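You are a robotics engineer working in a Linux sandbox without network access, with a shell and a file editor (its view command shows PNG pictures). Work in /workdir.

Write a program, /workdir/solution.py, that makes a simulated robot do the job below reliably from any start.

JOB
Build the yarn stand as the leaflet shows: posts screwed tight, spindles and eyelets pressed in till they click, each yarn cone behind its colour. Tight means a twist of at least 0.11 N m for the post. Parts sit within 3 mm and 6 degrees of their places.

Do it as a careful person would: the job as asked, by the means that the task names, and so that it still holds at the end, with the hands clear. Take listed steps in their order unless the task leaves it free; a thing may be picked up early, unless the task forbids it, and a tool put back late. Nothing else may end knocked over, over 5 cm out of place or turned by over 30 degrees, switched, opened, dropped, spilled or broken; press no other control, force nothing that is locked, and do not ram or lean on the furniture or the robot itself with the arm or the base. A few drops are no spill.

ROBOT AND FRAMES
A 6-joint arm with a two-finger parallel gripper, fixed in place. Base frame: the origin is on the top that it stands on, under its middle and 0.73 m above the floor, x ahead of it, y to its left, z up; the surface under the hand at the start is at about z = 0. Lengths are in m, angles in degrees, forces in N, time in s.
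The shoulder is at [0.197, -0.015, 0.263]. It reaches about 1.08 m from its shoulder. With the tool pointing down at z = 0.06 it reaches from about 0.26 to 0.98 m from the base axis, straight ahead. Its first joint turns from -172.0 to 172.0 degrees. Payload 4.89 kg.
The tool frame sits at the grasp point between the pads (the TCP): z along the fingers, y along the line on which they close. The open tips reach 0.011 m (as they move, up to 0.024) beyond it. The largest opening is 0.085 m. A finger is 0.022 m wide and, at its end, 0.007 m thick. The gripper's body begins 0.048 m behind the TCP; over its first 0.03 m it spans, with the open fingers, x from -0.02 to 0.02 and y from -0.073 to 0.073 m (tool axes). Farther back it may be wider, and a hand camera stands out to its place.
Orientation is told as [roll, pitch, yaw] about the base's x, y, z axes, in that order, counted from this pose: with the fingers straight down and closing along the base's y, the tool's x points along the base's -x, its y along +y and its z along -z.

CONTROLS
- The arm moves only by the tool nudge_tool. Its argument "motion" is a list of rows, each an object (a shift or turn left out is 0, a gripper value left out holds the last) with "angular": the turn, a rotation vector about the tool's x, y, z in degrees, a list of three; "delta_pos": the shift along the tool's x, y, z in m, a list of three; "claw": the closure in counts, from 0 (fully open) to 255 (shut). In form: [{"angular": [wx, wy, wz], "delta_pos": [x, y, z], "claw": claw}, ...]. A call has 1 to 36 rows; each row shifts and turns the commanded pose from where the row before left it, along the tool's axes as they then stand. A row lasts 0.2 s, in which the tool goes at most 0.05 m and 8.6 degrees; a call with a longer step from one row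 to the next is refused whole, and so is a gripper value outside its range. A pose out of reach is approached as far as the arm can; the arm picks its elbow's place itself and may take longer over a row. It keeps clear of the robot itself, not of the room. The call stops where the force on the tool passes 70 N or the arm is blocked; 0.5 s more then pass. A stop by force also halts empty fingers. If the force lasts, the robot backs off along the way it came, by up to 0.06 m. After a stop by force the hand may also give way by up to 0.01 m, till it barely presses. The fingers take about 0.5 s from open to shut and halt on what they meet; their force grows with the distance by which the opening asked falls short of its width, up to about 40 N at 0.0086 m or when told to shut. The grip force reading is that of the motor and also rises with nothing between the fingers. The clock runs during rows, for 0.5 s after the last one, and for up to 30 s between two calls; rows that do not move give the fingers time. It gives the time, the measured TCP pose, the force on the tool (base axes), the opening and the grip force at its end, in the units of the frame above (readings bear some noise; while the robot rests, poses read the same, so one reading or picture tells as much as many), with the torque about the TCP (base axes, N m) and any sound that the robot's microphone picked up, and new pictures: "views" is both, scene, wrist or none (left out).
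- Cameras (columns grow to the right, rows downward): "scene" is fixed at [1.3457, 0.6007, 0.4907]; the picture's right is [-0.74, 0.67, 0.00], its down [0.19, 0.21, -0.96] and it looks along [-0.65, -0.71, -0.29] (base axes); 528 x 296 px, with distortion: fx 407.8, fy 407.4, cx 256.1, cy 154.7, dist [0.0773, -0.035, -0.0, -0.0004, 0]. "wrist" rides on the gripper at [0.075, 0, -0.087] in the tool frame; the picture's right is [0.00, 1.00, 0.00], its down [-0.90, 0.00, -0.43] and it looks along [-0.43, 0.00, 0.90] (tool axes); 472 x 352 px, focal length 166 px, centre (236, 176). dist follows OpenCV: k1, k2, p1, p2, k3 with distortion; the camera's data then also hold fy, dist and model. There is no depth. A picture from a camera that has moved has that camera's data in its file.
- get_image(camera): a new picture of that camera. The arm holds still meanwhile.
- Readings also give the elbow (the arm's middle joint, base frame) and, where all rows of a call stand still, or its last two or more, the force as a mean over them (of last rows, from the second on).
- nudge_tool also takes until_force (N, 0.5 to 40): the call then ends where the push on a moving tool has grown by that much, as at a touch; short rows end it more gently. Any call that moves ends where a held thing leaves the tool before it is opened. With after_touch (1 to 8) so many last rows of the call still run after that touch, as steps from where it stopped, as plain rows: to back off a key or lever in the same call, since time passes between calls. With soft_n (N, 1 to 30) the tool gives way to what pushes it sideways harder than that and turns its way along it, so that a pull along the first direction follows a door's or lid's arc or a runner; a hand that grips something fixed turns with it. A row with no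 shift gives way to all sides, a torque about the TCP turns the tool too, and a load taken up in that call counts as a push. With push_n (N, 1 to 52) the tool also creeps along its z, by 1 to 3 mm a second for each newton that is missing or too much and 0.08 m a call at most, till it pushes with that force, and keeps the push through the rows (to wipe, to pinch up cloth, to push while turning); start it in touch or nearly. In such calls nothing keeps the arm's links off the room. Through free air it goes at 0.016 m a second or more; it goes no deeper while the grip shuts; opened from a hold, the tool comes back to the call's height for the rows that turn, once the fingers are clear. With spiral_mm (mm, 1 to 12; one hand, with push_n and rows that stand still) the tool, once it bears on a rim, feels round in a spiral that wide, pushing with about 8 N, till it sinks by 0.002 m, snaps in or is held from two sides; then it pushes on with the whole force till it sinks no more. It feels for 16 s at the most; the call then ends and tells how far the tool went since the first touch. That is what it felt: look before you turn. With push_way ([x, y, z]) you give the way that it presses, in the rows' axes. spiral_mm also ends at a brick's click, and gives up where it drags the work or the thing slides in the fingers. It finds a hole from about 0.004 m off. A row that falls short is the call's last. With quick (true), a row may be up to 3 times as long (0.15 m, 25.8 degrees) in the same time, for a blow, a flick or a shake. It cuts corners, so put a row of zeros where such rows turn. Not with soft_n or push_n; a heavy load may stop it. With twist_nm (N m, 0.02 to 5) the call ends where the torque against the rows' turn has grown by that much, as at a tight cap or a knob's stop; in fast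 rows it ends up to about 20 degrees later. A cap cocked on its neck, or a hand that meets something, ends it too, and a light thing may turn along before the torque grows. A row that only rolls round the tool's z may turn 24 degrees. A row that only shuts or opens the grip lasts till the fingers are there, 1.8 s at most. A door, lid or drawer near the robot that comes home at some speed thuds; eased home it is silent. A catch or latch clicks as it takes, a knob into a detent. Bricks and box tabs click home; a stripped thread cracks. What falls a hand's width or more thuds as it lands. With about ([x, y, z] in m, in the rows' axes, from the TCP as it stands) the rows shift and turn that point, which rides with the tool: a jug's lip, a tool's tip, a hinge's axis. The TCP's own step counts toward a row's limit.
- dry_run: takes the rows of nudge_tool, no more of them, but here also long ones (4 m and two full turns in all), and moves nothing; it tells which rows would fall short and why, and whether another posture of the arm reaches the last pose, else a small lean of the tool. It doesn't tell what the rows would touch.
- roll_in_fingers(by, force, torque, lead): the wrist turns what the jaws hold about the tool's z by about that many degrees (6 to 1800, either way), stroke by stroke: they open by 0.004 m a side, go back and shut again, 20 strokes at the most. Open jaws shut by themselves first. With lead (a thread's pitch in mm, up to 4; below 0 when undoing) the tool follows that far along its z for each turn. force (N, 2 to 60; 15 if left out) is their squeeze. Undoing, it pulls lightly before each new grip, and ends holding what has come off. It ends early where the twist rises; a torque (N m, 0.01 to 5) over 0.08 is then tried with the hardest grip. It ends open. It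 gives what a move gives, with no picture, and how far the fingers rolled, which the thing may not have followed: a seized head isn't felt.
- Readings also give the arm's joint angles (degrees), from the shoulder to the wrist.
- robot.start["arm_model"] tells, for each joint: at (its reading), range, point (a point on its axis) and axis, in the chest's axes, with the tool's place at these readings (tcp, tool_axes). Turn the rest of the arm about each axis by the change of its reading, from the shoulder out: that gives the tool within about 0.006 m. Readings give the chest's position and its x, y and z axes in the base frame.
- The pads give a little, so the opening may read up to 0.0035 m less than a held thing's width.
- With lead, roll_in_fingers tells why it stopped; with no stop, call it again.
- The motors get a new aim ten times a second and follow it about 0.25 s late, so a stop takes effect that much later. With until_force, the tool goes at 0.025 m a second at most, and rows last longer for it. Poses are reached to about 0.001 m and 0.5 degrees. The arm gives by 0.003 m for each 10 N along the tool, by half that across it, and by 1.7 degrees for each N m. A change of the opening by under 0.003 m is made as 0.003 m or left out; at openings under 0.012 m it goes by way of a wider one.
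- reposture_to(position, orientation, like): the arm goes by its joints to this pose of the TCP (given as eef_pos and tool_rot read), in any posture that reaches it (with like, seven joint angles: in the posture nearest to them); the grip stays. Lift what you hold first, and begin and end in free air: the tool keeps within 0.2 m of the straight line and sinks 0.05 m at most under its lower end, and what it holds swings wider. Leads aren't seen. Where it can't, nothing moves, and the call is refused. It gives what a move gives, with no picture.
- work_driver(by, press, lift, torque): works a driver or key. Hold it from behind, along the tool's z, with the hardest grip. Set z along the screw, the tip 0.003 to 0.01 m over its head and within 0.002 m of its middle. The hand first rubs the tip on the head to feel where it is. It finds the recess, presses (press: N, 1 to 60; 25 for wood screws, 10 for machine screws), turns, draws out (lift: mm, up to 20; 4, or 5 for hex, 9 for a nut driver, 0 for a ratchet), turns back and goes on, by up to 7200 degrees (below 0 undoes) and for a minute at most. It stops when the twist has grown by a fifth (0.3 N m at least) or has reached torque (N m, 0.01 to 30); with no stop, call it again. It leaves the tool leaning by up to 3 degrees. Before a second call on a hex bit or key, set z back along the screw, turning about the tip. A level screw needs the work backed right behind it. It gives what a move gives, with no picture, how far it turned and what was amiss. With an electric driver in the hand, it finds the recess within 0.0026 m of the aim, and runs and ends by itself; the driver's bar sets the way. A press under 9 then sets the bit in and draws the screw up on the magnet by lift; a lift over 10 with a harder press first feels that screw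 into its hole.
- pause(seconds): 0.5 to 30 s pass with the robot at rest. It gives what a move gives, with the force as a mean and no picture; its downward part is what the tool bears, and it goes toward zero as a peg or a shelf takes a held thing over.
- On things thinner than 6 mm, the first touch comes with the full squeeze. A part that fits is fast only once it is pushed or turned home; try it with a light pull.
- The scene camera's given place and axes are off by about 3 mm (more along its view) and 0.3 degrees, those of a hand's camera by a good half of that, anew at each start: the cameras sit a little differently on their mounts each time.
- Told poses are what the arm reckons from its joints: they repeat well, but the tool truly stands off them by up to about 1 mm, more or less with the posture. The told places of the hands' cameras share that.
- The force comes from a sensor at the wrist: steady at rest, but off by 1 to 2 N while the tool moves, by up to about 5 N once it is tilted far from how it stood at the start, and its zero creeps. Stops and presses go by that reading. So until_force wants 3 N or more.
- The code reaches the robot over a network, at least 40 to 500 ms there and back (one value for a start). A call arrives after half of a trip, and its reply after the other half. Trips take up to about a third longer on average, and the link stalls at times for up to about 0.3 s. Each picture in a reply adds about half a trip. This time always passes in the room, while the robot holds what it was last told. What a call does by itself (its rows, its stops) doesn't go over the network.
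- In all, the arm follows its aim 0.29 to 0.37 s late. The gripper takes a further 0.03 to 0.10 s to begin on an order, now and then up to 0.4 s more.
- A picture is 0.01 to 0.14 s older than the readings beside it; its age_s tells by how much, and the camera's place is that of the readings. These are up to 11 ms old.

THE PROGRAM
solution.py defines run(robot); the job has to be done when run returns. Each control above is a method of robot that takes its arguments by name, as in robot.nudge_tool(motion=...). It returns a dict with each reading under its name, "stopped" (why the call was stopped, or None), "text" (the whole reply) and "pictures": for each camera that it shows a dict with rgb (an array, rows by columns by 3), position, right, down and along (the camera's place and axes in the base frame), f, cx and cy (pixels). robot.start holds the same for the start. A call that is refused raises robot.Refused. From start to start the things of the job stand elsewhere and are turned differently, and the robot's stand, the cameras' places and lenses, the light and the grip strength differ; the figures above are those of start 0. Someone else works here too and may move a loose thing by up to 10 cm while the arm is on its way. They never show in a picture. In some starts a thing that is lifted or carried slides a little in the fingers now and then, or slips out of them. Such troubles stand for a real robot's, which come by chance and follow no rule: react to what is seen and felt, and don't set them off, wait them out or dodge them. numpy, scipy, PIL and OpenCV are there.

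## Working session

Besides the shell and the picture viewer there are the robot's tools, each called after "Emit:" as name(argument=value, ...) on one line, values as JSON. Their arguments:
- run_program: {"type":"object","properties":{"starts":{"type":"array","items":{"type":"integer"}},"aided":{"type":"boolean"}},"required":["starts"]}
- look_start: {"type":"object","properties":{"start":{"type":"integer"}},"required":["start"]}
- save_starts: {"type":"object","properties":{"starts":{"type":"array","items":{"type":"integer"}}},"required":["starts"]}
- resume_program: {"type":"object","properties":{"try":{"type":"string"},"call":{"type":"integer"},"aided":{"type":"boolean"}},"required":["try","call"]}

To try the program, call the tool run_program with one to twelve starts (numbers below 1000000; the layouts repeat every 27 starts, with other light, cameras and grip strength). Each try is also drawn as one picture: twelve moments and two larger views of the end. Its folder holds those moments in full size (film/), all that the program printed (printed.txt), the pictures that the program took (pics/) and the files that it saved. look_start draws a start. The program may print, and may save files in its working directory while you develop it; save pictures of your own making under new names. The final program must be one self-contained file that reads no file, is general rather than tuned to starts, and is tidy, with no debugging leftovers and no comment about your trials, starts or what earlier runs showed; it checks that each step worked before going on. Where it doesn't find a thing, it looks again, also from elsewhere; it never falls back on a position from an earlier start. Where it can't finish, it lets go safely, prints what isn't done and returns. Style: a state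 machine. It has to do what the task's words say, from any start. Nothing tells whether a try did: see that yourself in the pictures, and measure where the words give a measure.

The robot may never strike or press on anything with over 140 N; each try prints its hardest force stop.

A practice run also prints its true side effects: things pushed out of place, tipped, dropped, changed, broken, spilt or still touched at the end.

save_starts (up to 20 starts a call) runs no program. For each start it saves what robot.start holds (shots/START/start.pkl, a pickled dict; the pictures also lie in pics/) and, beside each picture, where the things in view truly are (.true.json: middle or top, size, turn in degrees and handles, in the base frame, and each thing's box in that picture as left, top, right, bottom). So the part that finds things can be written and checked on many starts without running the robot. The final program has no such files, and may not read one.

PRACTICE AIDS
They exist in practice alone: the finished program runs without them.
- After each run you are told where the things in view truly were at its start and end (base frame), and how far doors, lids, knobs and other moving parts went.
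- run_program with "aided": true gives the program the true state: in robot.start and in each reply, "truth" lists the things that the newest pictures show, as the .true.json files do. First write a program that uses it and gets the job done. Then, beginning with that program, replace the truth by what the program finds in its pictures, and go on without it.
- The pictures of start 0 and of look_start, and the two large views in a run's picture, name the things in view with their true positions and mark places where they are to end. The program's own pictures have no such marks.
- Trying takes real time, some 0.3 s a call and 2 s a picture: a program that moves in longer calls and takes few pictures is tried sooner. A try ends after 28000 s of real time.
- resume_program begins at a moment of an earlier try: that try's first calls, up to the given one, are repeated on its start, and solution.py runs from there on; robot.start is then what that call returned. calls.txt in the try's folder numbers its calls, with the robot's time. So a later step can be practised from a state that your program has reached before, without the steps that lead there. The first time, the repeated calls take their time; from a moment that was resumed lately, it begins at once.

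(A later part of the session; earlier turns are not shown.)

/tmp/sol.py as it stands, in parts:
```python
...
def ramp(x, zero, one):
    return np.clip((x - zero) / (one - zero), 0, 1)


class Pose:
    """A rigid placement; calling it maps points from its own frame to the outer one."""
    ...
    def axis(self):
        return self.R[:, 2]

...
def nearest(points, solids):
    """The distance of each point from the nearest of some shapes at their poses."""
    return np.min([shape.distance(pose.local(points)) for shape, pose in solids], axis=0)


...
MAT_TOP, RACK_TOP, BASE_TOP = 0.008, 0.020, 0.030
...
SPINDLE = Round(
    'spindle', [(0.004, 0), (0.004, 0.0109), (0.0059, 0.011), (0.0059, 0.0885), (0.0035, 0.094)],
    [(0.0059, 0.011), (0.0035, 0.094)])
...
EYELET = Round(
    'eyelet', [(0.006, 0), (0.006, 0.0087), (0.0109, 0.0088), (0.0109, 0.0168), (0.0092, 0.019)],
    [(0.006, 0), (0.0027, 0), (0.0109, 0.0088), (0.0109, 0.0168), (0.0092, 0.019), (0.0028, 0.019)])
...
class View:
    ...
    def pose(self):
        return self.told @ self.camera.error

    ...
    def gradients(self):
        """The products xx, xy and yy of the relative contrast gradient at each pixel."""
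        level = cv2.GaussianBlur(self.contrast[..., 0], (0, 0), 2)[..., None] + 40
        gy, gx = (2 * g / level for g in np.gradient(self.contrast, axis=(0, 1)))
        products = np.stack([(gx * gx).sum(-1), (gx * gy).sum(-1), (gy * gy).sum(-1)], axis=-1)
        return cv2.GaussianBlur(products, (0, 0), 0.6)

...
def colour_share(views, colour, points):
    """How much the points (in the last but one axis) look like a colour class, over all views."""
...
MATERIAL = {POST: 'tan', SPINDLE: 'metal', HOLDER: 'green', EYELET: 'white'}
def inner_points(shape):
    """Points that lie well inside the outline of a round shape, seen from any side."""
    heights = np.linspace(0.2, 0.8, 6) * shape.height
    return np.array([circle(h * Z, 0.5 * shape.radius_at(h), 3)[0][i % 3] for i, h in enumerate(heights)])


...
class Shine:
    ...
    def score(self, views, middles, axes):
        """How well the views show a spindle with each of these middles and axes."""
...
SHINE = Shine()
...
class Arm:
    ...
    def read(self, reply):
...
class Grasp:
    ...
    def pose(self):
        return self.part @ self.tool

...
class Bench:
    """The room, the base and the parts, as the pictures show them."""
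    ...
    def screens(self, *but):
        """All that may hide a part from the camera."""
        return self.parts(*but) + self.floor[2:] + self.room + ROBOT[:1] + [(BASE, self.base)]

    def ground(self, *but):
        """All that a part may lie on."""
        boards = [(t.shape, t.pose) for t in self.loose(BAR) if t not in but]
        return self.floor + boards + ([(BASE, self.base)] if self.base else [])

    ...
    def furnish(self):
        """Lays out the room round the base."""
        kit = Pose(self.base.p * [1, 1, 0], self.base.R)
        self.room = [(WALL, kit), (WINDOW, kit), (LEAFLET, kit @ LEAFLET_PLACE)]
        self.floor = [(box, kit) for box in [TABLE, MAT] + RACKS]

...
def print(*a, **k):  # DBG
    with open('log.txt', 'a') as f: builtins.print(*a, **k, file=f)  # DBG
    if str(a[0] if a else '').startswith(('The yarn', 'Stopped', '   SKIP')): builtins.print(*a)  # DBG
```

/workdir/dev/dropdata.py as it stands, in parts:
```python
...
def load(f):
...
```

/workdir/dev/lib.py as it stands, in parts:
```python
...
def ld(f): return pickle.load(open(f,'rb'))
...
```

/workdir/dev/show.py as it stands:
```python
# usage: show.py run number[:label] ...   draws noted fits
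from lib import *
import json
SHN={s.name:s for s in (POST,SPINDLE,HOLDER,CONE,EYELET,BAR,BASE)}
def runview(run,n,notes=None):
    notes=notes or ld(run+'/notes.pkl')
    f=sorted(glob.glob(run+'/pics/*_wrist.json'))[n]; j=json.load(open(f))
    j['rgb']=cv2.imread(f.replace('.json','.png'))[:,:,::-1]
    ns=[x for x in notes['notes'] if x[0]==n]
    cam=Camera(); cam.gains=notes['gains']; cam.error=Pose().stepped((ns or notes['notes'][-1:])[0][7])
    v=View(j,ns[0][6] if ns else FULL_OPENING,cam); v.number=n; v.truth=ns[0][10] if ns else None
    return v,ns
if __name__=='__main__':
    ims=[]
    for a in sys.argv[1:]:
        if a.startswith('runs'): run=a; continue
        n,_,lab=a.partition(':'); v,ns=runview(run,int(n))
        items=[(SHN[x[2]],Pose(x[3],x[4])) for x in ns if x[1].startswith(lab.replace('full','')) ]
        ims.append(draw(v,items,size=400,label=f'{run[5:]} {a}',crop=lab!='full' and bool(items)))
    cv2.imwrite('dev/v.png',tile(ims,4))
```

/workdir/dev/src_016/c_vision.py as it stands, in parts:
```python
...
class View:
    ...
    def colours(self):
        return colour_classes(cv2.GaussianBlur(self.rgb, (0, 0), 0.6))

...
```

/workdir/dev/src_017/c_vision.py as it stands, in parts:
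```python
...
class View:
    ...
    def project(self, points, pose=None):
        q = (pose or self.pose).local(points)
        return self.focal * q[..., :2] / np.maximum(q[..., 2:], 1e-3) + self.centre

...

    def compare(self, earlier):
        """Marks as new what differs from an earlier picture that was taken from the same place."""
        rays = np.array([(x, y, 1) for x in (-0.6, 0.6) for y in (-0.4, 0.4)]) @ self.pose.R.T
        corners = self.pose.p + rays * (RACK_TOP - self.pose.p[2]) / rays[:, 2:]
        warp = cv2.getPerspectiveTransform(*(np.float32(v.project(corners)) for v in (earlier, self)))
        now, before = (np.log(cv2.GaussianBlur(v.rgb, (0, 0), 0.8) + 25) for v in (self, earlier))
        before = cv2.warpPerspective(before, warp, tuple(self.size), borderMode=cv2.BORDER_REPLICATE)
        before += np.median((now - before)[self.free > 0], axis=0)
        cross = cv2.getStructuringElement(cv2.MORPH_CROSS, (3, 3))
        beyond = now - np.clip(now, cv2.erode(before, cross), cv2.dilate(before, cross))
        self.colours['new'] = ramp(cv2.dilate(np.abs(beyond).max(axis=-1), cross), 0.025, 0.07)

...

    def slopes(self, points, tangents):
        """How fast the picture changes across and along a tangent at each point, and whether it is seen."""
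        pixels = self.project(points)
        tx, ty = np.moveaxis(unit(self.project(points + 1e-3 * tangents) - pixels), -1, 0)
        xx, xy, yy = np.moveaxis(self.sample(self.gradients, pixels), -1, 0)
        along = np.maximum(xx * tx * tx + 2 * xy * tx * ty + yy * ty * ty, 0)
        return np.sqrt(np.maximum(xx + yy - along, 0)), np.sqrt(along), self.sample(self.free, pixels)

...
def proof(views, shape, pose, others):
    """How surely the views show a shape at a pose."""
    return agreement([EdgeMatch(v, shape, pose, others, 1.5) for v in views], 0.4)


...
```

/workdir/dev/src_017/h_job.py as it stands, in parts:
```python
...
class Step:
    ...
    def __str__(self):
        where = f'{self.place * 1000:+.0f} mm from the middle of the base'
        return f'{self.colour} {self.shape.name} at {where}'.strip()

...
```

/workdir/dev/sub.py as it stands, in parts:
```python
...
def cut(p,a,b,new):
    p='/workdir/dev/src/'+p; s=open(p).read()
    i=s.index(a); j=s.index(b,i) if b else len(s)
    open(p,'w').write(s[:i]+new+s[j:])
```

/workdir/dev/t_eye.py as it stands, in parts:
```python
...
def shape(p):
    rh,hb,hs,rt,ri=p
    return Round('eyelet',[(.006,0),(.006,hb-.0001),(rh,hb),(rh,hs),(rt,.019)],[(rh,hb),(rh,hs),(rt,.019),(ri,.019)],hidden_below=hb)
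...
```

```bash
cd /workdir; f(){ grep -E "FIND|FLUNG|TROUBLE|examined|leads|SKIP|! |grasp value|set down|gripped|SET_DOWN|TAMP" runs/017_start$1/log.txt | cut -c1-120 | awk '!(/grasp value/ && prev ~ /grasp value/) {print} {prev=$0}' | sed 's/ from the middle of the base//; s/\(gripped [0-9. of]*\).*/\1/'; }; f 12 | awk '/FIND eyelet/{p=1} p' | head -50; echo; f 15 | awk '/FIND cone/{p=1} p' | head -120
```

```text
 264.3 FIND eyelet at +105 mm
   grasp value 0.0134 tilt 0 op 0.042 roll 5 span 0.674
   gripped 0.0213 of 0.0220 51.6 
   ! 279.8 thud None
   FLUNG after 12 of 12 at [ 695.74 -328.7   286.03]
   TROUBLE the eyelet slipped out of the fingers
   TROUBLE the eyelet is not at its place
 293.6 FIND eyelet at +105 mm
   leads 0.49(0.832 -0.200) 0.49(0.804 -0.216) 0.36(0.806 -0.198) 0.35(0.730 -0.444) 0.28(0.540 -0.484) 0.22(0.692 -0.44
   examined 0.34 0.30 0.30 lean 92 [ 853.74 -184.89   15.11]
   examined 0.26 0.17 0.24 lean 103 [ 819.6  -201.77   30.37]
   examined 0.18 0.24 0.22 lean 79 [ 825.61 -217.2    26.51]
   examined 0.19 0.26 0.20 lean 84 [ 744.84 -442.16   32.65]
   grasp value 0.0178 tilt 0 op 0.042 roll 4 span 0.669
   gripped 0.0213 of 0.0220 51.4 
   ! 455.4 snap None
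 459.2 FIND eyelet at +35 mm
   grasp value 0.0142 tilt 0 op 0.042 roll 7 span 0.753
   gripped 0.0213 of 0.0220 51.8 
   ! 473.4 thud None
   FLUNG after 8 of 14 at [ 794.01 -255.14  186.87]
   TROUBLE the eyelet slipped out of the fingers
 475.4 FIND eyelet at +35 mm
   leads 0.72(0.870 -0.267) 0.55(0.804 -0.217) 0.52(0.852 -0.197) 0.48(0.898 -0.217) 0.47(0.872 -0.217) 0.45(0.834 -0.21
   examined 0.50 0.70 0.51 lean 177 [ 873.2  -263.61   17.89]
   grasp value -0.0224 tilt 57 op 0.042 roll -88 span 0.759
   gripped 0.0217 of 0.0218 52.0 
 547.9 SET_DOWN 
   set down worth -0.0224
   examined 0.28 0.54 0.36 lean 61 [ 610.01 -140.09    9.25]
   TROUBLE the eyelet did not stay where it was put
 580.1 FIND eyelet at +35 mm
   leads 0.60(0.554 -0.281) 0.53(0.850 -0.197) 0.49(0.870 -0.217) 0.48(0.898 -0.217) 0.35(0.720 -0.273) 0.35(0.696 -0.46
   examined 0.40 0.42 lean 90 [ 545.78 -281.13   38.98]
   examined 0.35 0.37 0.31 lean 90 [ 859.52 -185.08   14.66]
   examined 0.29 0.23 0.18 lean 100 [ 888.56 -202.26   29.95]
   examined 0.30 0.41 0.37 lean 86 [ 920.25 -205.3    33.  ]
   grasp value 0.0222 tilt 0 op 0.042 roll -136 span 0.668
   gripped 0.0203 of 0.0220 51.7 
   ! 777.2 snap None
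 784.7 FIND eyelet at -35 mm
   leads 0.59(0.563 -0.280) 0.54(0.941 -0.218) 0.53(0.851 -0.198) 0.48(0.547 -0.286) 0.43(0.675 -0.266) 0.41(0.683 -0.46
   examined 0.35 0.37 lean 90 [ 557.21 -287.3    59.54]
   examined 0.26 0.22 0.29 lean 74 [ 962.59 -204.8    26.02]
   examined 0.30 0.35 0.38 lean 77 [ 864.68 -176.49   27.47]
   examined 0.42 0.34 0.37 lean 66 [ 540.99 -282.17   40.94]
   leads 0.61(0.693 -0.274) 0.61(0.569 -0.276) 0.58(0.875 -0.182) 0.56(0.555 -0.280) 0.52(0.377 -0.178) 0.51(0.861 -0.18
   examined 0.34 0.38 0.31 lean 93 [ 682.39 -277.72   37.46]
   examined 0.40 0.46 0.46 lean 94 [ 553.21 -289.01   59.26]
   examined 0.34 0.28 0.35 lean 64 [ 894.65 -181.83   25.49]

 184.6 FIND cone holder at +105 mm
   grasp value 0.0222 tilt 0 op 0.043 roll -1 span 0.528
   gripped 0.0220 of 0.0230 22.6 
   ! 198.0 thud None
   FLUNG after 10 of 12 at [ 745.37 -279.2   160.82]
   TROUBLE the cone holder slipped out of the fingers
   TROUBLE the cone holder is not at its place
 212.2 FIND cone holder at +105 mm
   leads 0.57(0.721 -0.342) 0.33(0.706 -0.369)
   examined 0.77 0.22 0.77 lean 112 [ 705.81 -353.92   24.58]
   grasp value -0.0499 tilt 50 op 0.032 roll 82 span 0.577
   TROUBLE the fingers met something on their way down
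 286.7 FIND cone holder at +105 mm
   grasp value 0.0134 tilt 23 op 0.043 roll -47 span 0.426
   gripped 0.0229 of 0.0230 29.8 
 324.2 FIND cone holder at -105 mm
   grasp value 0.0239 tilt 0 op 0.043 roll 96 span 0.264
   gripped 0.0224 of 0.0230 26.3 
   ! 340.6 thud None
   FLUNG after 9 of 14 at [ 404.88 -307.83  151.75]
   TROUBLE the cone holder slipped out of the fingers
 342.6 FIND cone holder at -105 mm
   leads 0.70(0.314 -0.330) 0.37(0.731 -0.357) 0.01(0.692 -0.339)
   examined 0.79 0.79 0.79 lean 0 [ 313.06 -330.45   27.03]
   grasp value 0.0240 tilt 0 op 0.043 roll -151 span 0.296
   gripped 0.0235 of 0.0230 29.8 
 436.6 FIND cone holder at +35 mm
   grasp value 0.0240 tilt 0 op 0.043 roll -98 span 0.359
   gripped 0.0231 of 0.0230 29.7 
   ! 452.6 thud None
   FLUNG after 10 of 18 at [ 423.92 -372.82  150.17]
   TROUBLE the cone holder slipped out of the fingers
 454.6 FIND cone holder at +35 mm
   leads 0.68(0.347 -0.402) 0.29(0.371 -0.387) 0.23(0.725 -0.369)
   examined 0.78 0.78 0.79 lean 0 [ 345.01 -402.59   26.91]
   grasp value 0.0240 tilt 0 op 0.043 roll -150 span 0.376
   gripped 0.0229 of 0.0230 29.5 
 545.8 FIND cone holder at -35 mm
   grasp value 0.0082 tilt 18 op 0.043 roll 44 span 0.574
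   leads 0.62(0.706 -0.354) 0.04(0.736 -0.321)
   examined 0.81 0.39 0.81 lean 112 [ 705.79 -353.87   24.21]
   leads 0.54(0.706 -0.354) 0.33(0.727 -0.321) 0.15(0.688 -0.333)
   examined 0.77 0.78 0.77 lean 112 [ 705.87 -354.09   24.44]
   leads 0.62(0.706 -0.354)
   examined 0.80 0.80 0.32 lean 111 [ 706.   -353.91   23.82]
   TROUBLE no loose cone holder was found within reach
 723.6 FIND cone holder at -35 mm
   leads 0.15(0.727 -0.369) 0.10(0.694 -0.363) 0.02(0.541 -0.300)
   examined 0.24 0.24 0.29 lean 110 [ 723.55 -354.95   37.52]
   examined 0.22 0.19 lean 117 [ 700.93 -337.36   29.94]
   grasp value 0.0043 tilt 28 op 0.043 roll 70 span 0.683
   leads 0.55(0.706 -0.354) 0.34(0.727 -0.321) 0.11(0.676 -0.348)
   examined 0.78 0.79 0.78 lean 112 [ 705.88 -353.9    24.33]
   leads 0.61(0.706 -0.354)
   examined 0.80 0.79 0.27 lean 111 [ 706.08 -353.95   23.87]
   TROUBLE no loose cone holder was found within reach
   SKIPPED cone holder at -35 mm
 921.9 FIND white yarn cone at +105 mm
   grasp value 0.0148 tilt 14 op 0.060 roll 1 span 0.799
   gripped 0.0411 of 0.0405 21.6 
   ! 946.3 thud None
   FLUNG after 8 of 12 at [ 855.61 -300.55  137.36]
   TROUBLE the yarn cone slipped out of the fingers
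 948.2 FIND white yarn cone at +105 mm
   leads 0.52(0.994 -0.294) 0.41(0.727 -0.246) 0.39(0.784 -0.441) 0.32(0.310 -0.180) 0.23(0.418 -0.540) 0.21(0.310 -0.23
   examined 0.74 0.74 0.74 lean 95 [ 994.06 -291.22   28.89]
 988.2 FIND red yarn cone at +35 mm
   grasp value 0.0230 tilt 0 op 0.060 roll -55 span 0.748
   gripped 0.0411 of 0.0405 22.5 
   ! 1011.1 thud None
   FLUNG after 7 of 11 at [ 798.19 -256.52  136.75]
   TROUBLE the yarn cone slipped out of the fingers
1013.0 FIND red yarn cone at +35 mm
   leads 0.67(0.874 -0.243) 0.27(0.829 -0.234) 0.23(0.925 -0.255) 0.02(0.658 -0.231)
   examined 0.82 0.82 0.82 lean 0 [ 870.52 -242.07   50.95]
   grasp value 0.0232 tilt 0 op 0.060 roll -76 span 0.738
   gripped 0.0425 of 0.0405 22.7 
1090.7 FIND yellow yarn cone at -105 mm
   grasp value 0.0173 tilt 7 op 0.060 roll -163 span 0.801
   gripped 0.0411 of 0.0405 22.5 
   ! 1105.6 thud None
   FLUNG after 9 of 21 at [ 904.16 -244.82  169.47]
   TROUBLE the yarn cone slipped out of the fingers
1107.6 FIND yellow yarn cone at -105 mm
   leads 0.74(0.947 -0.240) 0.19(0.554 -0.231)
   examined 0.77 0.78 0.78 lean 0 [ 946.4  -241.57   51.12]
   grasp value 0.0219 tilt 7 op 0.060 roll 156 span 0.780
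   gripped 0.0411 of 0.0405 22.2 
1182.7 FIND white yarn cone at +105 mm
   leads 0.52(0.969 -0.291) 0.43(0.774 -0.444) 0.41(0.723 -0.249) 0.41(0.891 -0.171) 0.34(0.954 -0.201) 0.26(0.957 -0.15
   examined 0.74 0.74 0.74 lean 95 [ 993.46 -291.3    29.7 ]
   grasp value -0.0097 tilt 23 op 0.069 roll 130 span 0.800
   gripped 0.0475 of 0.0490 12.0 
1269.9 SET_DOWN 
   set down worth -0.0092
   ! 1273.8 None stopped in row 12: the held thing left the tool; the commanded pose is now the measured one
   TROUBLE the yarn cone slipped out of the fingers
1273.8 FIND white yarn cone at +105 mm
   leads 0.58(0.957 -0.282) 0.44(0.759 -0.438) 0.39(0.891 -0.171) 0.38(0.720 -0.234) 0.36(0.942 -0.180) 0.18(0.570 -0.24
   examined 0.76 0.76 0.76 lean 97 [ 955.89 -280.14   29.39]
   leads 0.58(0.957 -0.285) 0.49(0.951 -0.126) 0.48(0.819 -0.126) 0.45(0.672 -0.441) 0.43(0.348 -0.123) 0.42(0.879 -0.14
   examined 0.75 0.75 0.75 lean 93 [ 955.96 -280.29   29.26]
   leads 0.67(0.954 -0.282) 0.50(0.948 -0.159) 0.47(0.294 -0.189) 0.32(0.411 -0.492)
   examined 0.79 0.79 0.79 lean 95 [ 955.67 -280.39   29.31]
   TROUBLE no white yarn cone was found within reach
1433.3 FIND white yarn cone at +105 mm
   leads 0.60(0.957 -0.282) 0.45(0.723 -0.246) 0.37(0.903 -0.180) 0.36(0.975 -0.219) 0.36(0.744 -0.432) 0.23(0.951 -0.16
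   examined 0.77 0.76 0.77 lean 96 [ 955.88 -280.29   29.18]
   leads 0.58(0.957 -0.285) 0.45(0.951 -0.123) 0.43(0.294 -0.168) 0.42(0.390 -0.123) 0.42(0.879 -0.147) 0.27(0.783 -0.23
   examined 0.80 0.80 0.80 lean 95 [ 955.78 -280.45   29.6 ]
   leads 0.67(0.954 -0.282) 0.57(0.948 -0.159) 0.44(0.303 -0.609) 0.32(0.303 -0.198)
   examined 0.77 0.77 0.77 lean 96 [ 955.58 -280.46   29.96]
   TROUBLE no white yarn cone was found within reach
   SKIPPED white yarn cone at +105 mm
```

```bash
cd /workdir; cat > dev/exdata.py <<'E'
from show import *
import re
def context(run,notes,n):
    N=notes['notes']; log=open(run+'/log.txt').read()
    b0=[x for x in N if x[1]=='spot base' and x[5]>0.48][0]
    bs=[x for x in N if x[1]=='base' and x[5]>0.42]
    first=Pose(bs[0][8],bs[0][9]) if bs else Pose(b0[3],b0[4])
    bs=[x for x in bs if x[0]<n]
    class A: pass
    b=Bench(A()); b.base=first; b.furnish()
    if bs: b.base=Pose(bs[-1][3],bs[-1][4])
    return b
def cases(pattern='017'):
    out=[]
    for run in sorted(glob.glob(f'/workdir/runs/{pattern}_start*')):
        notes=ld(run+'/notes.pkl'); ex=[x for x in notes['notes'] if x[1]=='examine']
        for i in range(0,len(ex),3):
            x=ex[i]; shape=SHN[x[2]]; pose=Pose(x[3],x[4]); mid=pose(shape.middle)
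            tr=[np.linalg.norm(np.array(t['centre'])-mid) for y in ex[i:i+3] for t in y[10] or [] if t['name'].endswith(shape.name)]
            out.append(dict(run=run,n=x[0],shape=shape.name,p=x[3],R=x[4],q=x[5],mid=mid,err=min(tr,default=1),name=run.split('start')[1]+'#%d'%x[0]))
    return out
_notes={}
def load_case(c):
    notes=_notes.setdefault(c['run'],None) or ld(c['run']+'/notes.pkl'); _notes[c['run']]=notes
    views=[runview(c['run'],c['n']+k,notes)[0] for k in range(3)]
    return SHN[c['shape']],Pose(c['p'],c['R']),views,context(c['run'],notes,c['n'])
if __name__=='__main__':
    cs=cases()
    from collections import Counter
    print(Counter((c['shape'],c['err']<0.005) for c in cs))
    for s in SHN:
        print(s,'true',np.round(sorted(c['q'] for c in cs if c['shape']==s and c['err']<0.005),2))
        print(s,'false top',[(c['name'],round(c['q'],2),int(c['err']*1000)) for c in sorted(cs,key=lambda c:-c['q']) if c['shape']==s and c['err']>=0.005][:14])
E
cd dev && python exdata.py
```

```text
Counter({('spindle', np.False_): 88, ('eyelet', np.False_): 85, ('cone holder', np.True_): 15, ('yarn cone', np.True_): 14, ('spindle', np.True_): 12, ('post', np.True_): 6, ('post', np.False_): 3, ('cone holder', np.False_): 2, ('eyelet', np.True_): 2})
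post true [0.66 0.77 0.77 0.84 0.86 0.86]
post false top [('2#38', 0.27, 63), ('2#35', 0.25, 50), ('2#32', 0.23, 57)]
spindle true [0.58 0.73 0.73 0.74 0.75 0.76 0.78 0.78 0.78 0.8  0.83 0.89]
spindle false top [('8#249', np.float64(0.81), 616), ('8#79', np.float64(0.78), 586), ('10#97', np.float64(0.76), 500), ('8#233', np.float64(0.68), 617), ('8#253', np.float64(0.68), 617), ('8#63', np.float64(0.68), 617), ('8#75', np.float64(0.68), 617), ('8#71', np.float64(0.68), 617), ('8#245', np.float64(0.68), 617), ('8#237', np.float64(0.68), 617), ('8#67', np.float64(0.68), 617), ('8#241', np.float64(0.68), 616), ('8#59', np.float64(0.68), 617), ('8#257', np.float64(0.68), 617)]
cone holder true [0.77 0.78 0.78 0.78 0.79 0.79 0.79 0.79 0.8  0.8  0.81 0.82 0.83 0.84 0.84]
cone holder false top [('15#108', 0.29, 22), ('15#111', 0.22, 18)]
yarn cone true [0.74 0.74 0.75 0.76 0.77 0.77 0.78 0.79 0.79 0.8  0.8  0.81 0.82 0.85]
yarn cone false top []
eyelet true [0.7 0.7]
eyelet false top [('12#62', 0.7, 81), ('23#212', 0.67, 145), ('23#159', 0.67, 145), ('23#36', 0.62, 163), ('12#143', 0.6, 170), ('12#308', 0.57, 161), ('12#255', 0.56, 169), ('12#68', 0.54, 332), ('23#145', 0.52, 138), ('23#119', 0.51, 139), ('23#163', 0.5, 148), ('12#305', 0.5, 162), ('23#177', 0.49, 152), ('23#216', 0.47, 149)]
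guide bar true []
guide bar false top []
base true []
base false top []
```

```bash
cd /workdir/dev; cat > t_ver.py <<'E'
from exdata import *
import dropdata
rows=[]
def feats(name,true,views,pose):
    m,a=pose(SPINDLE.middle),pose.axis
    sh=np.array([0,0.094,-0.094,0.047,-0.047,0.02,-0.02])
    s=SHINE.score(views,m+sh[:,None]*a,np.tile(a,(len(sh),1)))
    per=[SHINE.score([v],m[None],a[None])[0] for v in views]
    rows.append((true,s[0]-max(s[1:3]),name,s,per))
seen=set()
for c in cases():
    if c['shape']!='spindle' or c['q']<0.5: continue
    key=(c['run'],tuple(np.round(c['mid'][:2]/0.01)))
    if key in seen: continue
    seen.add(key)
    shape,pose,views,b=load_case(c); feats(c['name'],c['err']<0.005,views,pose)
for f in dropdata.FILES:
    d,shape,views,b=dropdata.load(f)
    if shape is SPINDLE and os.path.exists('/tmp/fit_%s.pkl'%d['name']):
        p,R,q=ld('/tmp/fit_%s.pkl'%d['name']); feats('d'+d['name'],True,views,Pose(p,R))
np.set_printoptions(precision=2)
for t,k,name,s,per in sorted(rows,key=lambda r:(r[0],r[1])): print(int(t),name.ljust(7),'%.2f'%k,s,np.array(per))
E
sed -i '1a import os' t_ver.py; ls /tmp/fit_* 2>/dev/null | wc -l; python t_ver.py
```

```text
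38
0 8#213   -0.11 [0.36 0.47 0.23 0.43 0.37 0.37 0.35] [0.11 0.36 0.53]
0 8#55    -0.08 [ 0.29  0.36 -0.05  0.36  0.1   0.34  0.25] [ 0.52 -0.1   0.2 ]
0 8#340   -0.07 [-0.12 -0.1  -0.05 -0.06 -0.12 -0.11 -0.07] [-0.1  -0.14 -0.11]
0 8#153   -0.03 [0.57 0.6  0.41 0.59 0.52 0.55 0.51] [0.61 0.54 0.56]
0 8#97    -0.00 [-0.1 -0.1 -0.1 -0.1 -0.1 -0.1 -0.1] [-0.1 -0.1 -0.1]
0 8#79    0.00 [-0.1 -0.1 -0.1 -0.1 -0.1 -0.1 -0.1] [-0.1 -0.1 -0.1]
0 8#129   0.00 [-0.1 -0.1 -0.1 -0.1 -0.1 -0.1 -0.1] [-0.1 -0.1 -0.1]
0 8#311   0.00 [-0.1 -0.1 -0.1 -0.1 -0.1 -0.1 -0.1] [-0.1 -0.1 -0.1]
0 8#321   0.00 [-0.1 -0.1 -0.1 -0.1 -0.1 -0.1 -0.1] [-0.1 -0.1 -0.1]
0 8#170   0.00 [0.6  0.6  0.33 0.61 0.52 0.6  0.55] [0.64 0.62 0.54]
0 8#288   0.01 [ 0.49 -0.06  0.48  0.29  0.52  0.45  0.49] [0.56 0.5  0.4 ]
0 8#107   0.01 [0.44 0.07 0.43 0.26 0.44 0.42 0.46] [ 0.55  0.5  -0.1 ]
0 10#118  0.01 [0.53 0.41 0.51 0.49 0.51 0.51 0.52] [0.37 0.61 0.61]
0 10#84   0.02 [0.54 0.52 0.41 0.49 0.5  0.52 0.52] [0.56 0.57 0.49]
0 10#97   0.04 [0.76 0.54 0.72 0.77 0.72 0.75 0.74] [0.75 0.76 0.76]
0 8#32    0.05 [0.3  0.03 0.25 0.2  0.38 0.26 0.28] [ 0.54 -0.1  -0.1 ]
0 8#110   0.07 [0.33 0.26 0.08 0.33 0.18 0.32 0.25] [-0.1  -0.1   0.59]
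0 8#298   0.07 [0.48 0.41 0.39 0.53 0.42 0.5  0.46] [0.42 0.33 0.7 ]
0 10#55   0.07 [0.63 0.5  0.56 0.59 0.6  0.61 0.62] [0.66 0.64 0.6 ]
0 10#104  0.07 [0.59 0.18 0.51 0.35 0.57 0.54 0.57] [0.46 0.64 0.65]
0 10#74   0.07 [0.6  0.52 0.27 0.5  0.47 0.55 0.47] [0.58 0.57 0.63]
0 10#115  0.09 [0.53 0.44 0.38 0.46 0.47 0.5  0.51] [0.64 0.64 0.31]
0 10#112  0.12 [0.48 0.36 0.1  0.44 0.31 0.43 0.36] [0.64 0.15 0.65]
0 1#115   0.12 [0.54 0.16 0.42 0.46 0.51 0.52 0.52] [0.63 0.39 0.6 ]
0 10#90   0.12 [0.58 0.46 0.46 0.54 0.52 0.57 0.56] [0.63 0.51 0.62]
0 8#274   0.13 [0.52 0.38 0.29 0.45 0.45 0.48 0.48] [0.27 0.63 0.62]
0 8#45    0.15 [0.55 0.4  0.32 0.5  0.47 0.51 0.48] [-0.1   0.64  0.65]
0 8#270   0.27 [0.59 0.33 0.23 0.44 0.4  0.53 0.52] [0.49 0.67 0.59]
0 8#126   0.27 [ 0.5   0.23 -0.05  0.46  0.26  0.48  0.52] [ 0.59  0.6  -0.1 ]
0 6#42    0.30 [ 0.51  0.21 -0.06  0.41  0.24  0.49  0.39] [0.48 0.68 0.38]
0 6#45    0.31 [0.54 0.09 0.23 0.36 0.38 0.42 0.44] [0.52 0.64 0.47]
0 8#385   0.32 [0.49 0.04 0.16 0.29 0.28 0.5  0.49] [0.42 0.53 0.52]
0 1#118   0.43 [0.58 0.14 0.15 0.39 0.44 0.47 0.4 ] [0.58 0.56 0.58]
0 8#120   0.51 [ 0.55  0.04 -0.04  0.34  0.27  0.47  0.43] [ 0.6  0.7 -0.1]
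0 6#48    0.56 [ 0.56 -0.04  0.    0.27  0.24  0.4   0.37] [0.41 0.69 0.59]
1 8#401   0.11 [0.34 0.23 0.03 0.21 0.23 0.29 0.35] [0.33 0.22 0.46]
1 1#93    0.35 [0.66 0.31 0.21 0.37 0.35 0.45 0.57] [0.79 0.43 0.75]
1 d2.12   0.36 [ 0.4   0.04 -0.02  0.33  0.16  0.39  0.38] [0.53 0.23 0.43]
1 d2.13   0.39 [0.71 0.14 0.32 0.37 0.38 0.47 0.6 ] [0.69 0.71 0.73]
1 8#16    0.42 [0.77 0.35 0.13 0.46 0.33 0.53 0.47] [0.75 0.79 0.76]
1 d14.12  0.46 [0.8  0.12 0.34 0.49 0.54 0.62 0.62] [0.75 0.81 0.82]
1 d21.12  0.47 [ 0.68 -0.1   0.21  0.24  0.3   0.44  0.44] [0.64 0.8  0.6 ]
1 d6.10   0.49 [ 0.69 -0.08  0.19  0.29  0.27  0.43  0.48] [0.71 0.68 0.67]
1 10#16   0.51 [0.78 0.26 0.2  0.4  0.38 0.51 0.48] [0.8  0.75 0.78]
1 6#81    0.55 [0.73 0.18 0.01 0.4  0.37 0.53 0.5 ] [0.75 0.69 0.76]
1 d6.12   0.63 [ 0.7  -0.09  0.07  0.28  0.26  0.45  0.49] [0.65 0.64 0.8 ]
1 d6.11   0.63 [ 0.8  -0.07  0.17  0.35  0.41  0.55  0.59] [0.82 0.89 0.69]
1 d10.11  0.64 [0.66 0.01 0.02 0.31 0.27 0.48 0.5 ] [0.55 0.72 0.67]
1 d2.10   0.65 [ 0.73 -0.04  0.09  0.32  0.32  0.5   0.47] [0.71 0.76 0.73]
1 10#137  0.67 [ 0.58 -0.09 -0.1   0.26  0.15  0.39  0.35] [0.57 0.55 0.63]
1 d14.13  0.75 [ 0.8   0.05 -0.06  0.39  0.22  0.61  0.5 ] [0.8 0.8 0.8]
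1 1#76    0.75 [ 0.75 -0.01 -0.    0.36  0.36  0.54  0.48] [0.82 0.59 0.84]
1 10#36   0.76 [ 0.79 -0.03  0.03  0.31  0.31  0.49  0.46] [0.78 0.81 0.79]
1 6#64    0.78 [ 0.75 -0.03 -0.09  0.29  0.24  0.48  0.44] [0.76 0.77 0.7 ]
1 10#131  0.81 [ 0.76 -0.09 -0.05  0.28  0.3   0.49  0.51] [0.81 0.77 0.7 ]
1 6#26    0.82 [ 0.84 -0.03  0.02  0.37  0.33  0.55  0.53] [0.81 0.89 0.84]
1 d6.13   0.84 [ 0.83 -0.1  -0.02  0.3   0.3   0.52  0.51] [0.79 0.81 0.87]
1 1#55    0.87 [ 0.88  0.01 -0.11  0.43  0.3   0.61  0.53] [0.89 0.87 0.88]
```

```bash
cd /workdir/dev; python - <<'E'
from sub import *
s=open('show.py').read()
s=s.replace("sorted(glob.glob(run+'/pics/*_wrist.json'))[n]","sorted(glob.glob(run+'/pics/*_wrist.json'),key=lambda f:int(f.split('/')[-1].split('_')[0]))[n]")
open('show.py','w').write(s)
E
python t_ver.py | awk '$3>0.14 || $1==1' | cut -c1-80; cd ..; python dev/show.py runs/017_start1 118:ex 119:ex runs/017_start6 48:ex 49:ex 45:ex 46:ex 42:ex 43:ex; cat dev/sub.py
```

```text
0 8#110   0.18 [0.59 0.4  0.26 0.52 0.44 0.55 0.51] [0.57 0.7  0.49]
0 8#32    0.23 [0.59 0.36 0.35 0.49 0.53 0.53 0.47] [0.54 0.66 0.57]
0 8#45    0.25 [0.61 0.32 0.36 0.51 0.54 0.55 0.49] [0.59 0.68 0.56]
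0 8#270   0.28 [0.6  0.33 0.21 0.47 0.37 0.54 0.52] [0.54 0.68 0.58]
0 8#274   0.28 [0.62 0.35 0.24 0.49 0.46 0.56 0.5 ] [0.62 0.66 0.59]
0 8#129   0.28 [0.61 0.25 0.33 0.52 0.56 0.55 0.5 ] [0.63 0.64 0.54]
0 6#42    0.30 [ 0.51  0.21 -0.06  0.41  0.24  0.49  0.39] [0.48 0.68 0.38]
0 6#45    0.31 [0.54 0.09 0.23 0.36 0.38 0.42 0.44] [0.52 0.64 0.47]
0 8#126   0.35 [ 0.52  0.17 -0.03  0.5   0.28  0.47  0.5 ] [0.44 0.53 0.59]
0 8#385   0.37 [0.5  0.02 0.14 0.27 0.32 0.42 0.4 ] [0.46 0.49 0.56]
0 8#340   0.40 [0.54 0.13 0.   0.34 0.24 0.42 0.43] [0.47 0.48 0.65]
0 8#321   0.41 [0.53 0.12 0.   0.34 0.23 0.42 0.43] [0.48 0.49 0.62]
0 1#118   0.43 [0.58 0.14 0.15 0.39 0.44 0.47 0.4 ] [0.58 0.56 0.58]
0 8#120   0.50 [ 0.53 -0.01  0.03  0.27  0.27  0.4   0.4 ] [0.71 0.25 0.63]
0 6#48    0.56 [ 0.56 -0.04  0.    0.27  0.24  0.4   0.37] [0.41 0.69 0.59]
1 1#93    0.35 [0.66 0.31 0.21 0.37 0.35 0.45 0.57] [0.79 0.43 0.75]
1 d2.12   0.36 [ 0.4   0.04 -0.02  0.33  0.16  0.39  0.38] [0.53 0.23 0.43]
1 d2.13   0.39 [0.71 0.14 0.32 0.37 0.38 0.47 0.6 ] [0.69 0.71 0.73]
1 8#16    0.42 [0.77 0.35 0.13 0.46 0.33 0.53 0.47] [0.75 0.79 0.76]
1 d14.12  0.46 [0.8  0.12 0.34 0.49 0.54 0.62 0.62] [0.75 0.81 0.82]
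1 d21.12  0.47 [ 0.68 -0.1   0.21  0.24  0.3   0.44  0.44] [0.64 0.8  0.6 ]
1 d6.10   0.49 [ 0.69 -0.08  0.19  0.29  0.27  0.43  0.48] [0.71 0.68 0.67]
1 10#16   0.51 [0.78 0.26 0.2  0.4  0.38 0.51 0.48] [0.8  0.75 0.78]
1 6#81    0.55 [0.73 0.18 0.01 0.4  0.37 0.53 0.5 ] [0.75 0.69 0.76]
1 8#401   0.63 [ 0.81  0.18 -0.04  0.36  0.32  0.54  0.54] [0.82 0.8  0.8 ]
1 d6.12   0.63 [ 0.7  -0.09  0.07  0.28  0.26  0.45  0.49] [0.65 0.64 0.8 ]
1 d6.11   0.63 [ 0.8  -0.07  0.17  0.35  0.41  0.55  0.59] [0.82 0.89 0.69]
1 d10.11  0.64 [0.66 0.01 0.02 0.31 0.27 0.48 0.5 ] [0.55 0.72 0.67]
1 d2.10   0.65 [ 0.73 -0.04  0.09  0.32  0.32  0.5   0.47] [0.71 0.76 0.73]
1 10#137  0.67 [ 0.58 -0.09 -0.1   0.26  0.15  0.39  0.35] [0.57 0.55 0.63]
1 d14.13  0.75 [ 0.8   0.05 -0.06  0.39  0.22  0.61  0.5 ] [0.8 0.8 0.8]
1 1#76    0.75 [ 0.75 -0.01 -0.    0.36  0.36  0.54  0.48] [0.82 0.59 0.84]
1 10#36   0.76 [ 0.79 -0.03  0.03  0.31  0.31  0.49  0.46] [0.78 0.81 0.79]
1 6#64    0.78 [ 0.75 -0.03 -0.09  0.29  0.24  0.48  0.44] [0.76 0.77 0.7 ]
1 10#131  0.81 [ 0.76 -0.09 -0.05  0.28  0.3   0.49  0.51] [0.81 0.77 0.7 ]
1 6#26    0.82 [ 0.84 -0.03  0.02  0.37  0.33  0.55  0.53] [0.81 0.89 0.84]
1 d6.13   0.84 [ 0.83 -0.1  -0.02  0.3   0.3   0.52  0.51] [0.79 0.81 0.87]
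1 1#55    0.87 [ 0.88  0.01 -0.11  0.43  0.3   0.61  0.53] [0.89 0.87 0.88]
def sub(p,*pairs):
    p='/workdir/dev/src/'+p; s=open(p).read()
    for a,b in pairs:
        assert a in s,(p,a); s=s.replace(a,b)
    open(p,'w').write(s)
def cut(p,a,b,new):
    p='/workdir/dev/src/'+p; s=open(p).read()
    i=s.index(a); j=s.index(b,i) if b else len(s)
    open(p,'w').write(s[:i]+new+s[j:])
```

View /workdir/dev/v.png

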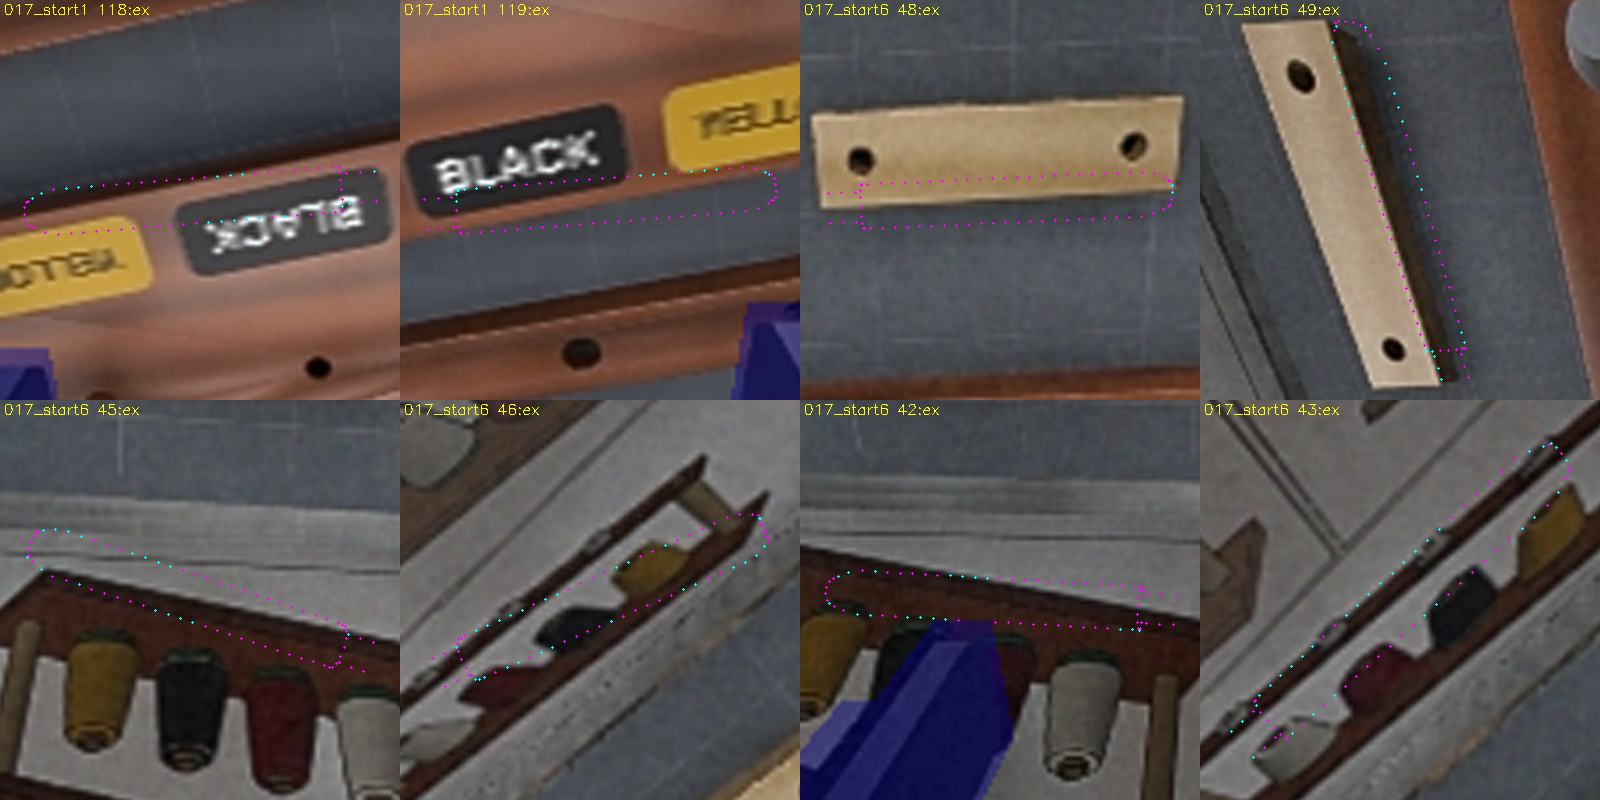

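```bash
cd /workdir/dev; python - <<'E'
from exdata import *
for run,n in (('23',42),('12',68),('8',16),('6',26),('15',10),('1',55),('21',20),('17',20)):
    v=runview('/workdir/runs/017_start'+run,n)[0]
    st=np.sqrt(v.gradients[...,0]+v.gradients[...,2])
    med=cv2.medianBlur(np.uint8(np.clip(st*2000,0,255)),41)/2000
    L=v.contrast[...,0]; f=v.free>0
    print(run,n,'bright %.3f'%np.median(med[f&(L>170)]) if (f&(L>170)).any() else '', 'mid %.3f'%np.median(med[f&(L<130)&(L>50)]), np.percentile(med[f],[5,50,95]))
E
```

```text
23 42 bright 0.014 mid 0.040 [0.0125 0.0155 0.067 ]
12 68 bright 0.008 mid 0.021 [0.0075 0.0105 0.0615]
8 16 bright 0.064 mid 0.053 [0.0175 0.048  0.1275]
6 26 bright 0.018 mid 0.048 [0.015  0.0185 0.097 ]
15 10 bright 0.007 mid 0.015 [0.007  0.013  0.0635]
1 55 bright 0.006 mid 0.036 [0.0055 0.024  0.09  ]
21 20 bright 0.018 mid 0.039 [0.017  0.033  0.0715]
17 20 bright 0.007 mid 0.032 [0.0055 0.014  0.0795]
```

```bash
cd /workdir/dev; python - <<'E'
from sub import *
cut('c_vision.py','    def compare(self, earlier):','    def slopes(self',
'''    def compare(self, earlier, moves):
        """Keeps only what is new since an earlier picture from the same place.

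        moves lead back from where things are now to where they were then.
        """
        rays = np.array([(x, y, 1) for x in (-0.6, 0.6) for y in (-0.4, 0.4)]) @ self.pose.R.T
        corners = self.pose.p + rays * (RACK_TOP - self.pose.p[2]) / rays[:, 2:]
        now, then = (np.dstack([np.log(cv2.GaussianBlur(v.rgb, (0, 0), 0.8) + 25), v.steepness])
                     for v in (self, earlier))
        cross = cv2.getStructuringElement(cv2.MORPH_CROSS, (3, 3))
        change, rise = np.inf, np.inf
        for move in moves:
            warp = cv2.getPerspectiveTransform(np.float32(earlier.project(move(corners))),
                                               np.float32(self.project(corners)))
            before = cv2.warpPerspective(then, warp, tuple(self.size), borderMode=cv2.BORDER_REPLICATE)
            before[..., :3] += np.median((now - before)[self.free > 0, :3], axis=0)
            low, high = cv2.erode(before, cross), cv2.dilate(before, cross)
            change = np.minimum(change, np.abs(now - np.clip(now, low, high))[..., :3].max(axis=-1))
            rise = np.minimum(rise, np.maximum(now[..., 3] - 1.1 * high[..., 3], 0))
        self.colours['new'] = ramp(cv2.dilate(change, cross), 0.025, 0.07)
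        self.gradients *= (3 * rise / (now[..., 3] + 1e-4))[..., None] ** 2

    def stress_faint_edges(self):
        """Raises the contrast where the picture is plain, so that a white part shows on a white table."""
        grain = cv2.medianBlur(np.uint8(np.clip(2000 * self.steepness, 1, 255)), 41) / np.float32(2000)
        mean = cv2.GaussianBlur(self.contrast, (0, 0), 6)
        self.contrast = mean + np.clip(0.035 / grain, 1, 3)[..., None] * (self.contrast - mean)
        del self.gradients

    @cached_property
    def gradients(self):
        """The products xx, xy and yy of the relative contrast gradient at each pixel."""
        level = cv2.GaussianBlur(self.contrast[..., 0], (0, 0), 2)[..., None] + 40
        gy, gx = (2 * g / level for g in np.gradient(self.contrast, axis=(0, 1)))
        products = np.stack([(gx * gx).sum(-1), (gx * gy).sum(-1), (gy * gy).sum(-1)], axis=-1)
        return cv2.GaussianBlur(products, (0, 0), 0.6)

    @property
    def steepness(self):
        return np.sqrt(self.gradients[..., 0] + self.gradients[..., 2])

''')
E
cat > t_ver2.py <<'E'
from exdata import *
import dropdata,os
rows=[]
def feats(name,true,shape,colour,views,pose,b):
    g=b.ground(); scr=b.screens()
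    q0=proof(views,shape,pose,scr) if shape is not SPINDLE else SHINE.score(views,pose(shape.middle)[None],pose.axis[None])[0]
    for v in views: v.stress_faint_edges()
    if shape is SPINDLE:
        m,a=pose(SPINDLE.middle),pose.axis; sh=np.array([0,0.094,-0.094])
        s=SHINE.score(views,m+sh[:,None]*a,np.tile(a,(len(sh),1))); q1=s[0]-0.5*max(s[1:].max(),0)
    else: q1=proof(views,shape,pose,scr)
    pts=pose(np.concatenate([inner_points(shape),inner_points(shape)*[-1.5,-1.5,1]]))
    share=[colour_share([v],colour,pts) for v in views]
    hover=nearest(pose(shape.skin),g).min()
    rows.append((shape.name,true,q1,name,q0,share,hover))
seen=set()
for c in cases():
    if c['shape'] not in('eyelet','spindle') or c['q']<0.4 or c['shape']=='spindle' and c['q']<0.5: continue
    key=(c['run'],tuple(np.round(c['mid'][:2]/0.01)))
    if key in seen: continue
    seen.add(key)
    shape,pose,views,b=load_case(c); feats(c['name'],c['err']<0.005 or c['name'] in('12#62','23#36','12#68','23#42'),shape,MATERIAL[shape],views,pose,b)
for f in dropdata.FILES:
    d,shape,views,b=dropdata.load(f)
    if shape in(SPINDLE,EYELET) and os.path.exists('/tmp/fit_%s.pkl'%d['name']):
        p,R,q=ld('/tmp/fit_%s.pkl'%d['name']); feats('d'+d['name'],True,shape,MATERIAL[shape],views,Pose(p,R),b)
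np.set_printoptions(precision=2)
for s,t,q1,name,q0,share,hover in sorted(rows,key=lambda r:r[:3]):
    if t or q1>0.43: print(s[:3],int(t),name.ljust(7),'%.2f %.2f'%(q0,q1),np.array(share),'%.0f'%(hover*1000))
E
python t_ver2.py
```

```text
eye 0 23#56   0.43 0.43 [0.34 0.47 0.41] 8
eye 0 23#174  0.43 0.43 [0.96 0.94 0.78] 2
eye 0 12#293  0.44 0.44 [0.51 0.01 0.34] 6
eye 0 23#136  0.45 0.45 [0.97 0.89 0.95] 5
eye 0 12#125  0.46 0.46 [0.03 0.53 0.27] 19
eye 0 12#312  0.46 0.46 [0.94 0.86 0.98] 9
eye 0 23#122  0.47 0.47 [0.85 0.79 0.65] 4
eye 0 12#243  0.47 0.47 [0.36 0.43 0.4 ] 8
eye 0 12#175  0.47 0.47 [1.   0.93 0.86] -2
eye 0 23#216  0.47 0.47 [0.89 0.61 0.94] 8
eye 0 12#143  0.48 0.48 [1. 1. 0.] -3
eye 0 23#177  0.49 0.49 [0.32 0.25 0.57] 4
eye 0 23#163  0.50 0.50 [0.85 0.9  0.98] 8
eye 0 23#159  0.51 0.51 [0.93 0.94 1.  ] 10
eye 1 23#101  0.52 0.52 [0.   0.82 0.89] -0
eye 1 23#42   0.44 0.54 [1. 1. 1.] -1
eye 1 12#68   0.54 0.57 [1. 1. 1.] -0
eye 1 d10.17  0.59 0.59 [0.09 0.93 0.93] -9
eye 1 23#36   0.62 0.64 [0.94 0.84 0.94] -2
eye 1 d23.14  0.69 0.69 [0.95 0.88 0.91] -1
eye 1 d21.14  0.69 0.69 [0.95 0.95 0.91] -8
eye 1 23#82   0.70 0.70 [0.86 0.95 0.92] -10
eye 1 d6.14   0.70 0.70 [0.85 1.   1.  ] 1
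eye 1 12#62   0.70 0.70 [0.83 0.74 0.83] -0
eye 1 d2.14   0.72 0.72 [0.92 0.88 0.99] -1
eye 1 d23.15  0.72 0.72 [1.   1.   0.92] -1
eye 1 d14.14  0.75 0.75 [0.98 0.97 0.98] -1
eye 1 d23.16  0.79 0.79 [0.98 0.88 0.98] -0
spi 0 8#126   0.52 0.43 [0.32 0.03 0.22] -6
spi 0 8#45    0.61 0.43 [0.08 0.35 0.02] 0
spi 0 8#385   0.50 0.44 [0.42 0.01 0.  ] -2
spi 0 8#270   0.60 0.44 [0.09 0.45 0.  ] -2
spi 0 8#129   0.61 0.44 [0.41 0.   0.08] 0
spi 0 8#274   0.62 0.45 [0.22 0.02 0.01] 0
spi 0 8#340   0.54 0.47 [0.35 0.   0.  ] -3
spi 0 8#321   0.53 0.47 [0.39 0.01 0.  ] -2
spi 0 1#118   0.58 0.50 [0.25 0.17 0.  ] 0
spi 0 8#120   0.53 0.52 [0.   0.31 0.  ] -5
spi 0 6#48    0.56 0.56 [0.2  0.01 0.21] -5
spi 1 d2.12   0.40 0.38 [0.37 0.26 0.49] 0
spi 1 1#93    0.66 0.50 [1.   0.61 0.98] 1
spi 1 d2.13   0.71 0.55 [0.98 0.92 1.  ] -0
spi 1 d21.12  0.68 0.58 [1. 1. 1.] 0
spi 1 8#16    0.77 0.59 [0.94 0.96 0.94] 0
spi 1 d6.10   0.69 0.60 [1.   0.87 0.94] 0
spi 1 d14.12  0.80 0.63 [0.9 1.  1. ] 0
spi 1 10#137  0.58 0.63 [1. 1. 1.] 0
spi 1 6#81    0.73 0.64 [0.81 0.79 0.97] 0
spi 1 10#16   0.78 0.64 [0.95 0.99 0.99] 0
spi 1 d10.11  0.66 0.65 [0.98 1.   1.  ] 0
spi 1 d6.12   0.70 0.66 [0.88 0.96 1.  ] 1
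spi 1 d2.10   0.73 0.69 [1.   0.99 0.99] 0
spi 1 d6.11   0.80 0.71 [0.99 0.98 1.  ] 0
spi 1 8#401   0.81 0.72 [0.92 0.97 0.89] 0
spi 1 1#76    0.75 0.75 [0.91 0.78 0.96] 0
spi 1 6#64    0.75 0.75 [0.99 1.   1.  ] 1
spi 1 10#131  0.76 0.76 [1.   0.97 1.  ] 2
spi 1 d14.13  0.80 0.77 [0.94 0.95 1.  ] -1
spi 1 10#36   0.79 0.77 [0.95 0.87 0.92] 0
spi 1 d6.13   0.83 0.83 [0.99 0.98 0.87] 0
spi 1 6#26    0.84 0.83 [0.76 0.93 0.84] 1
spi 1 1#55    0.88 0.87 [0.95 0.92 0.97] 0
```

```bash
cd /workdir; for d in runs/01[4-7]_start*; do [ -f $d/log.txt ] && awk -v d=${d#runs/} '/ FIND /{s=$0} /left the tool/{print d, s, "|", $2, $6, $7}' $d/log.txt | sed 's/ from the middle of the base//'; done
```

```text
015_start0  488.3 FIND red yarn cone at +35 mm | 502.2 row 9:
015_start0  724.7 FIND eyelet at +105 mm | 739.2 row 9:
015_start0 1293.1 FIND eyelet at +35 mm | 1302.9 row 2:
015_start12  420.3 FIND cone holder at -35 mm | 434.4 row 8:
015_start20  467.3 FIND white yarn cone at +105 mm | 480.1 row 3:
015_start20  511.0 FIND red yarn cone at +35 mm | 524.1 row 5:
015_start20  556.3 FIND black yarn cone at -35 mm | 567.6 row 3:
015_start5  429.0 FIND cone holder at -105 mm | 444.5 row 15:
015_start7 1550.6 FIND eyelet at -35 mm | 1678.9 row 1:
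016_start20  402.9 FIND cone holder at +105 mm | 417.3 row 10:
016_start20  448.8 FIND cone holder at -105 mm | 465.4 row 6:
016_start20 1007.6 FIND eyelet at -35 mm | 1020.4 row 6:
016_start4  687.1 FIND guide bar at +0 mm | 701.8 row 9:
016_start6  422.6 FIND cone holder at +105 mm | 438.9 row 5:
017_start15 1182.7 FIND white yarn cone at +105 mm | 1273.8 row 12:
```

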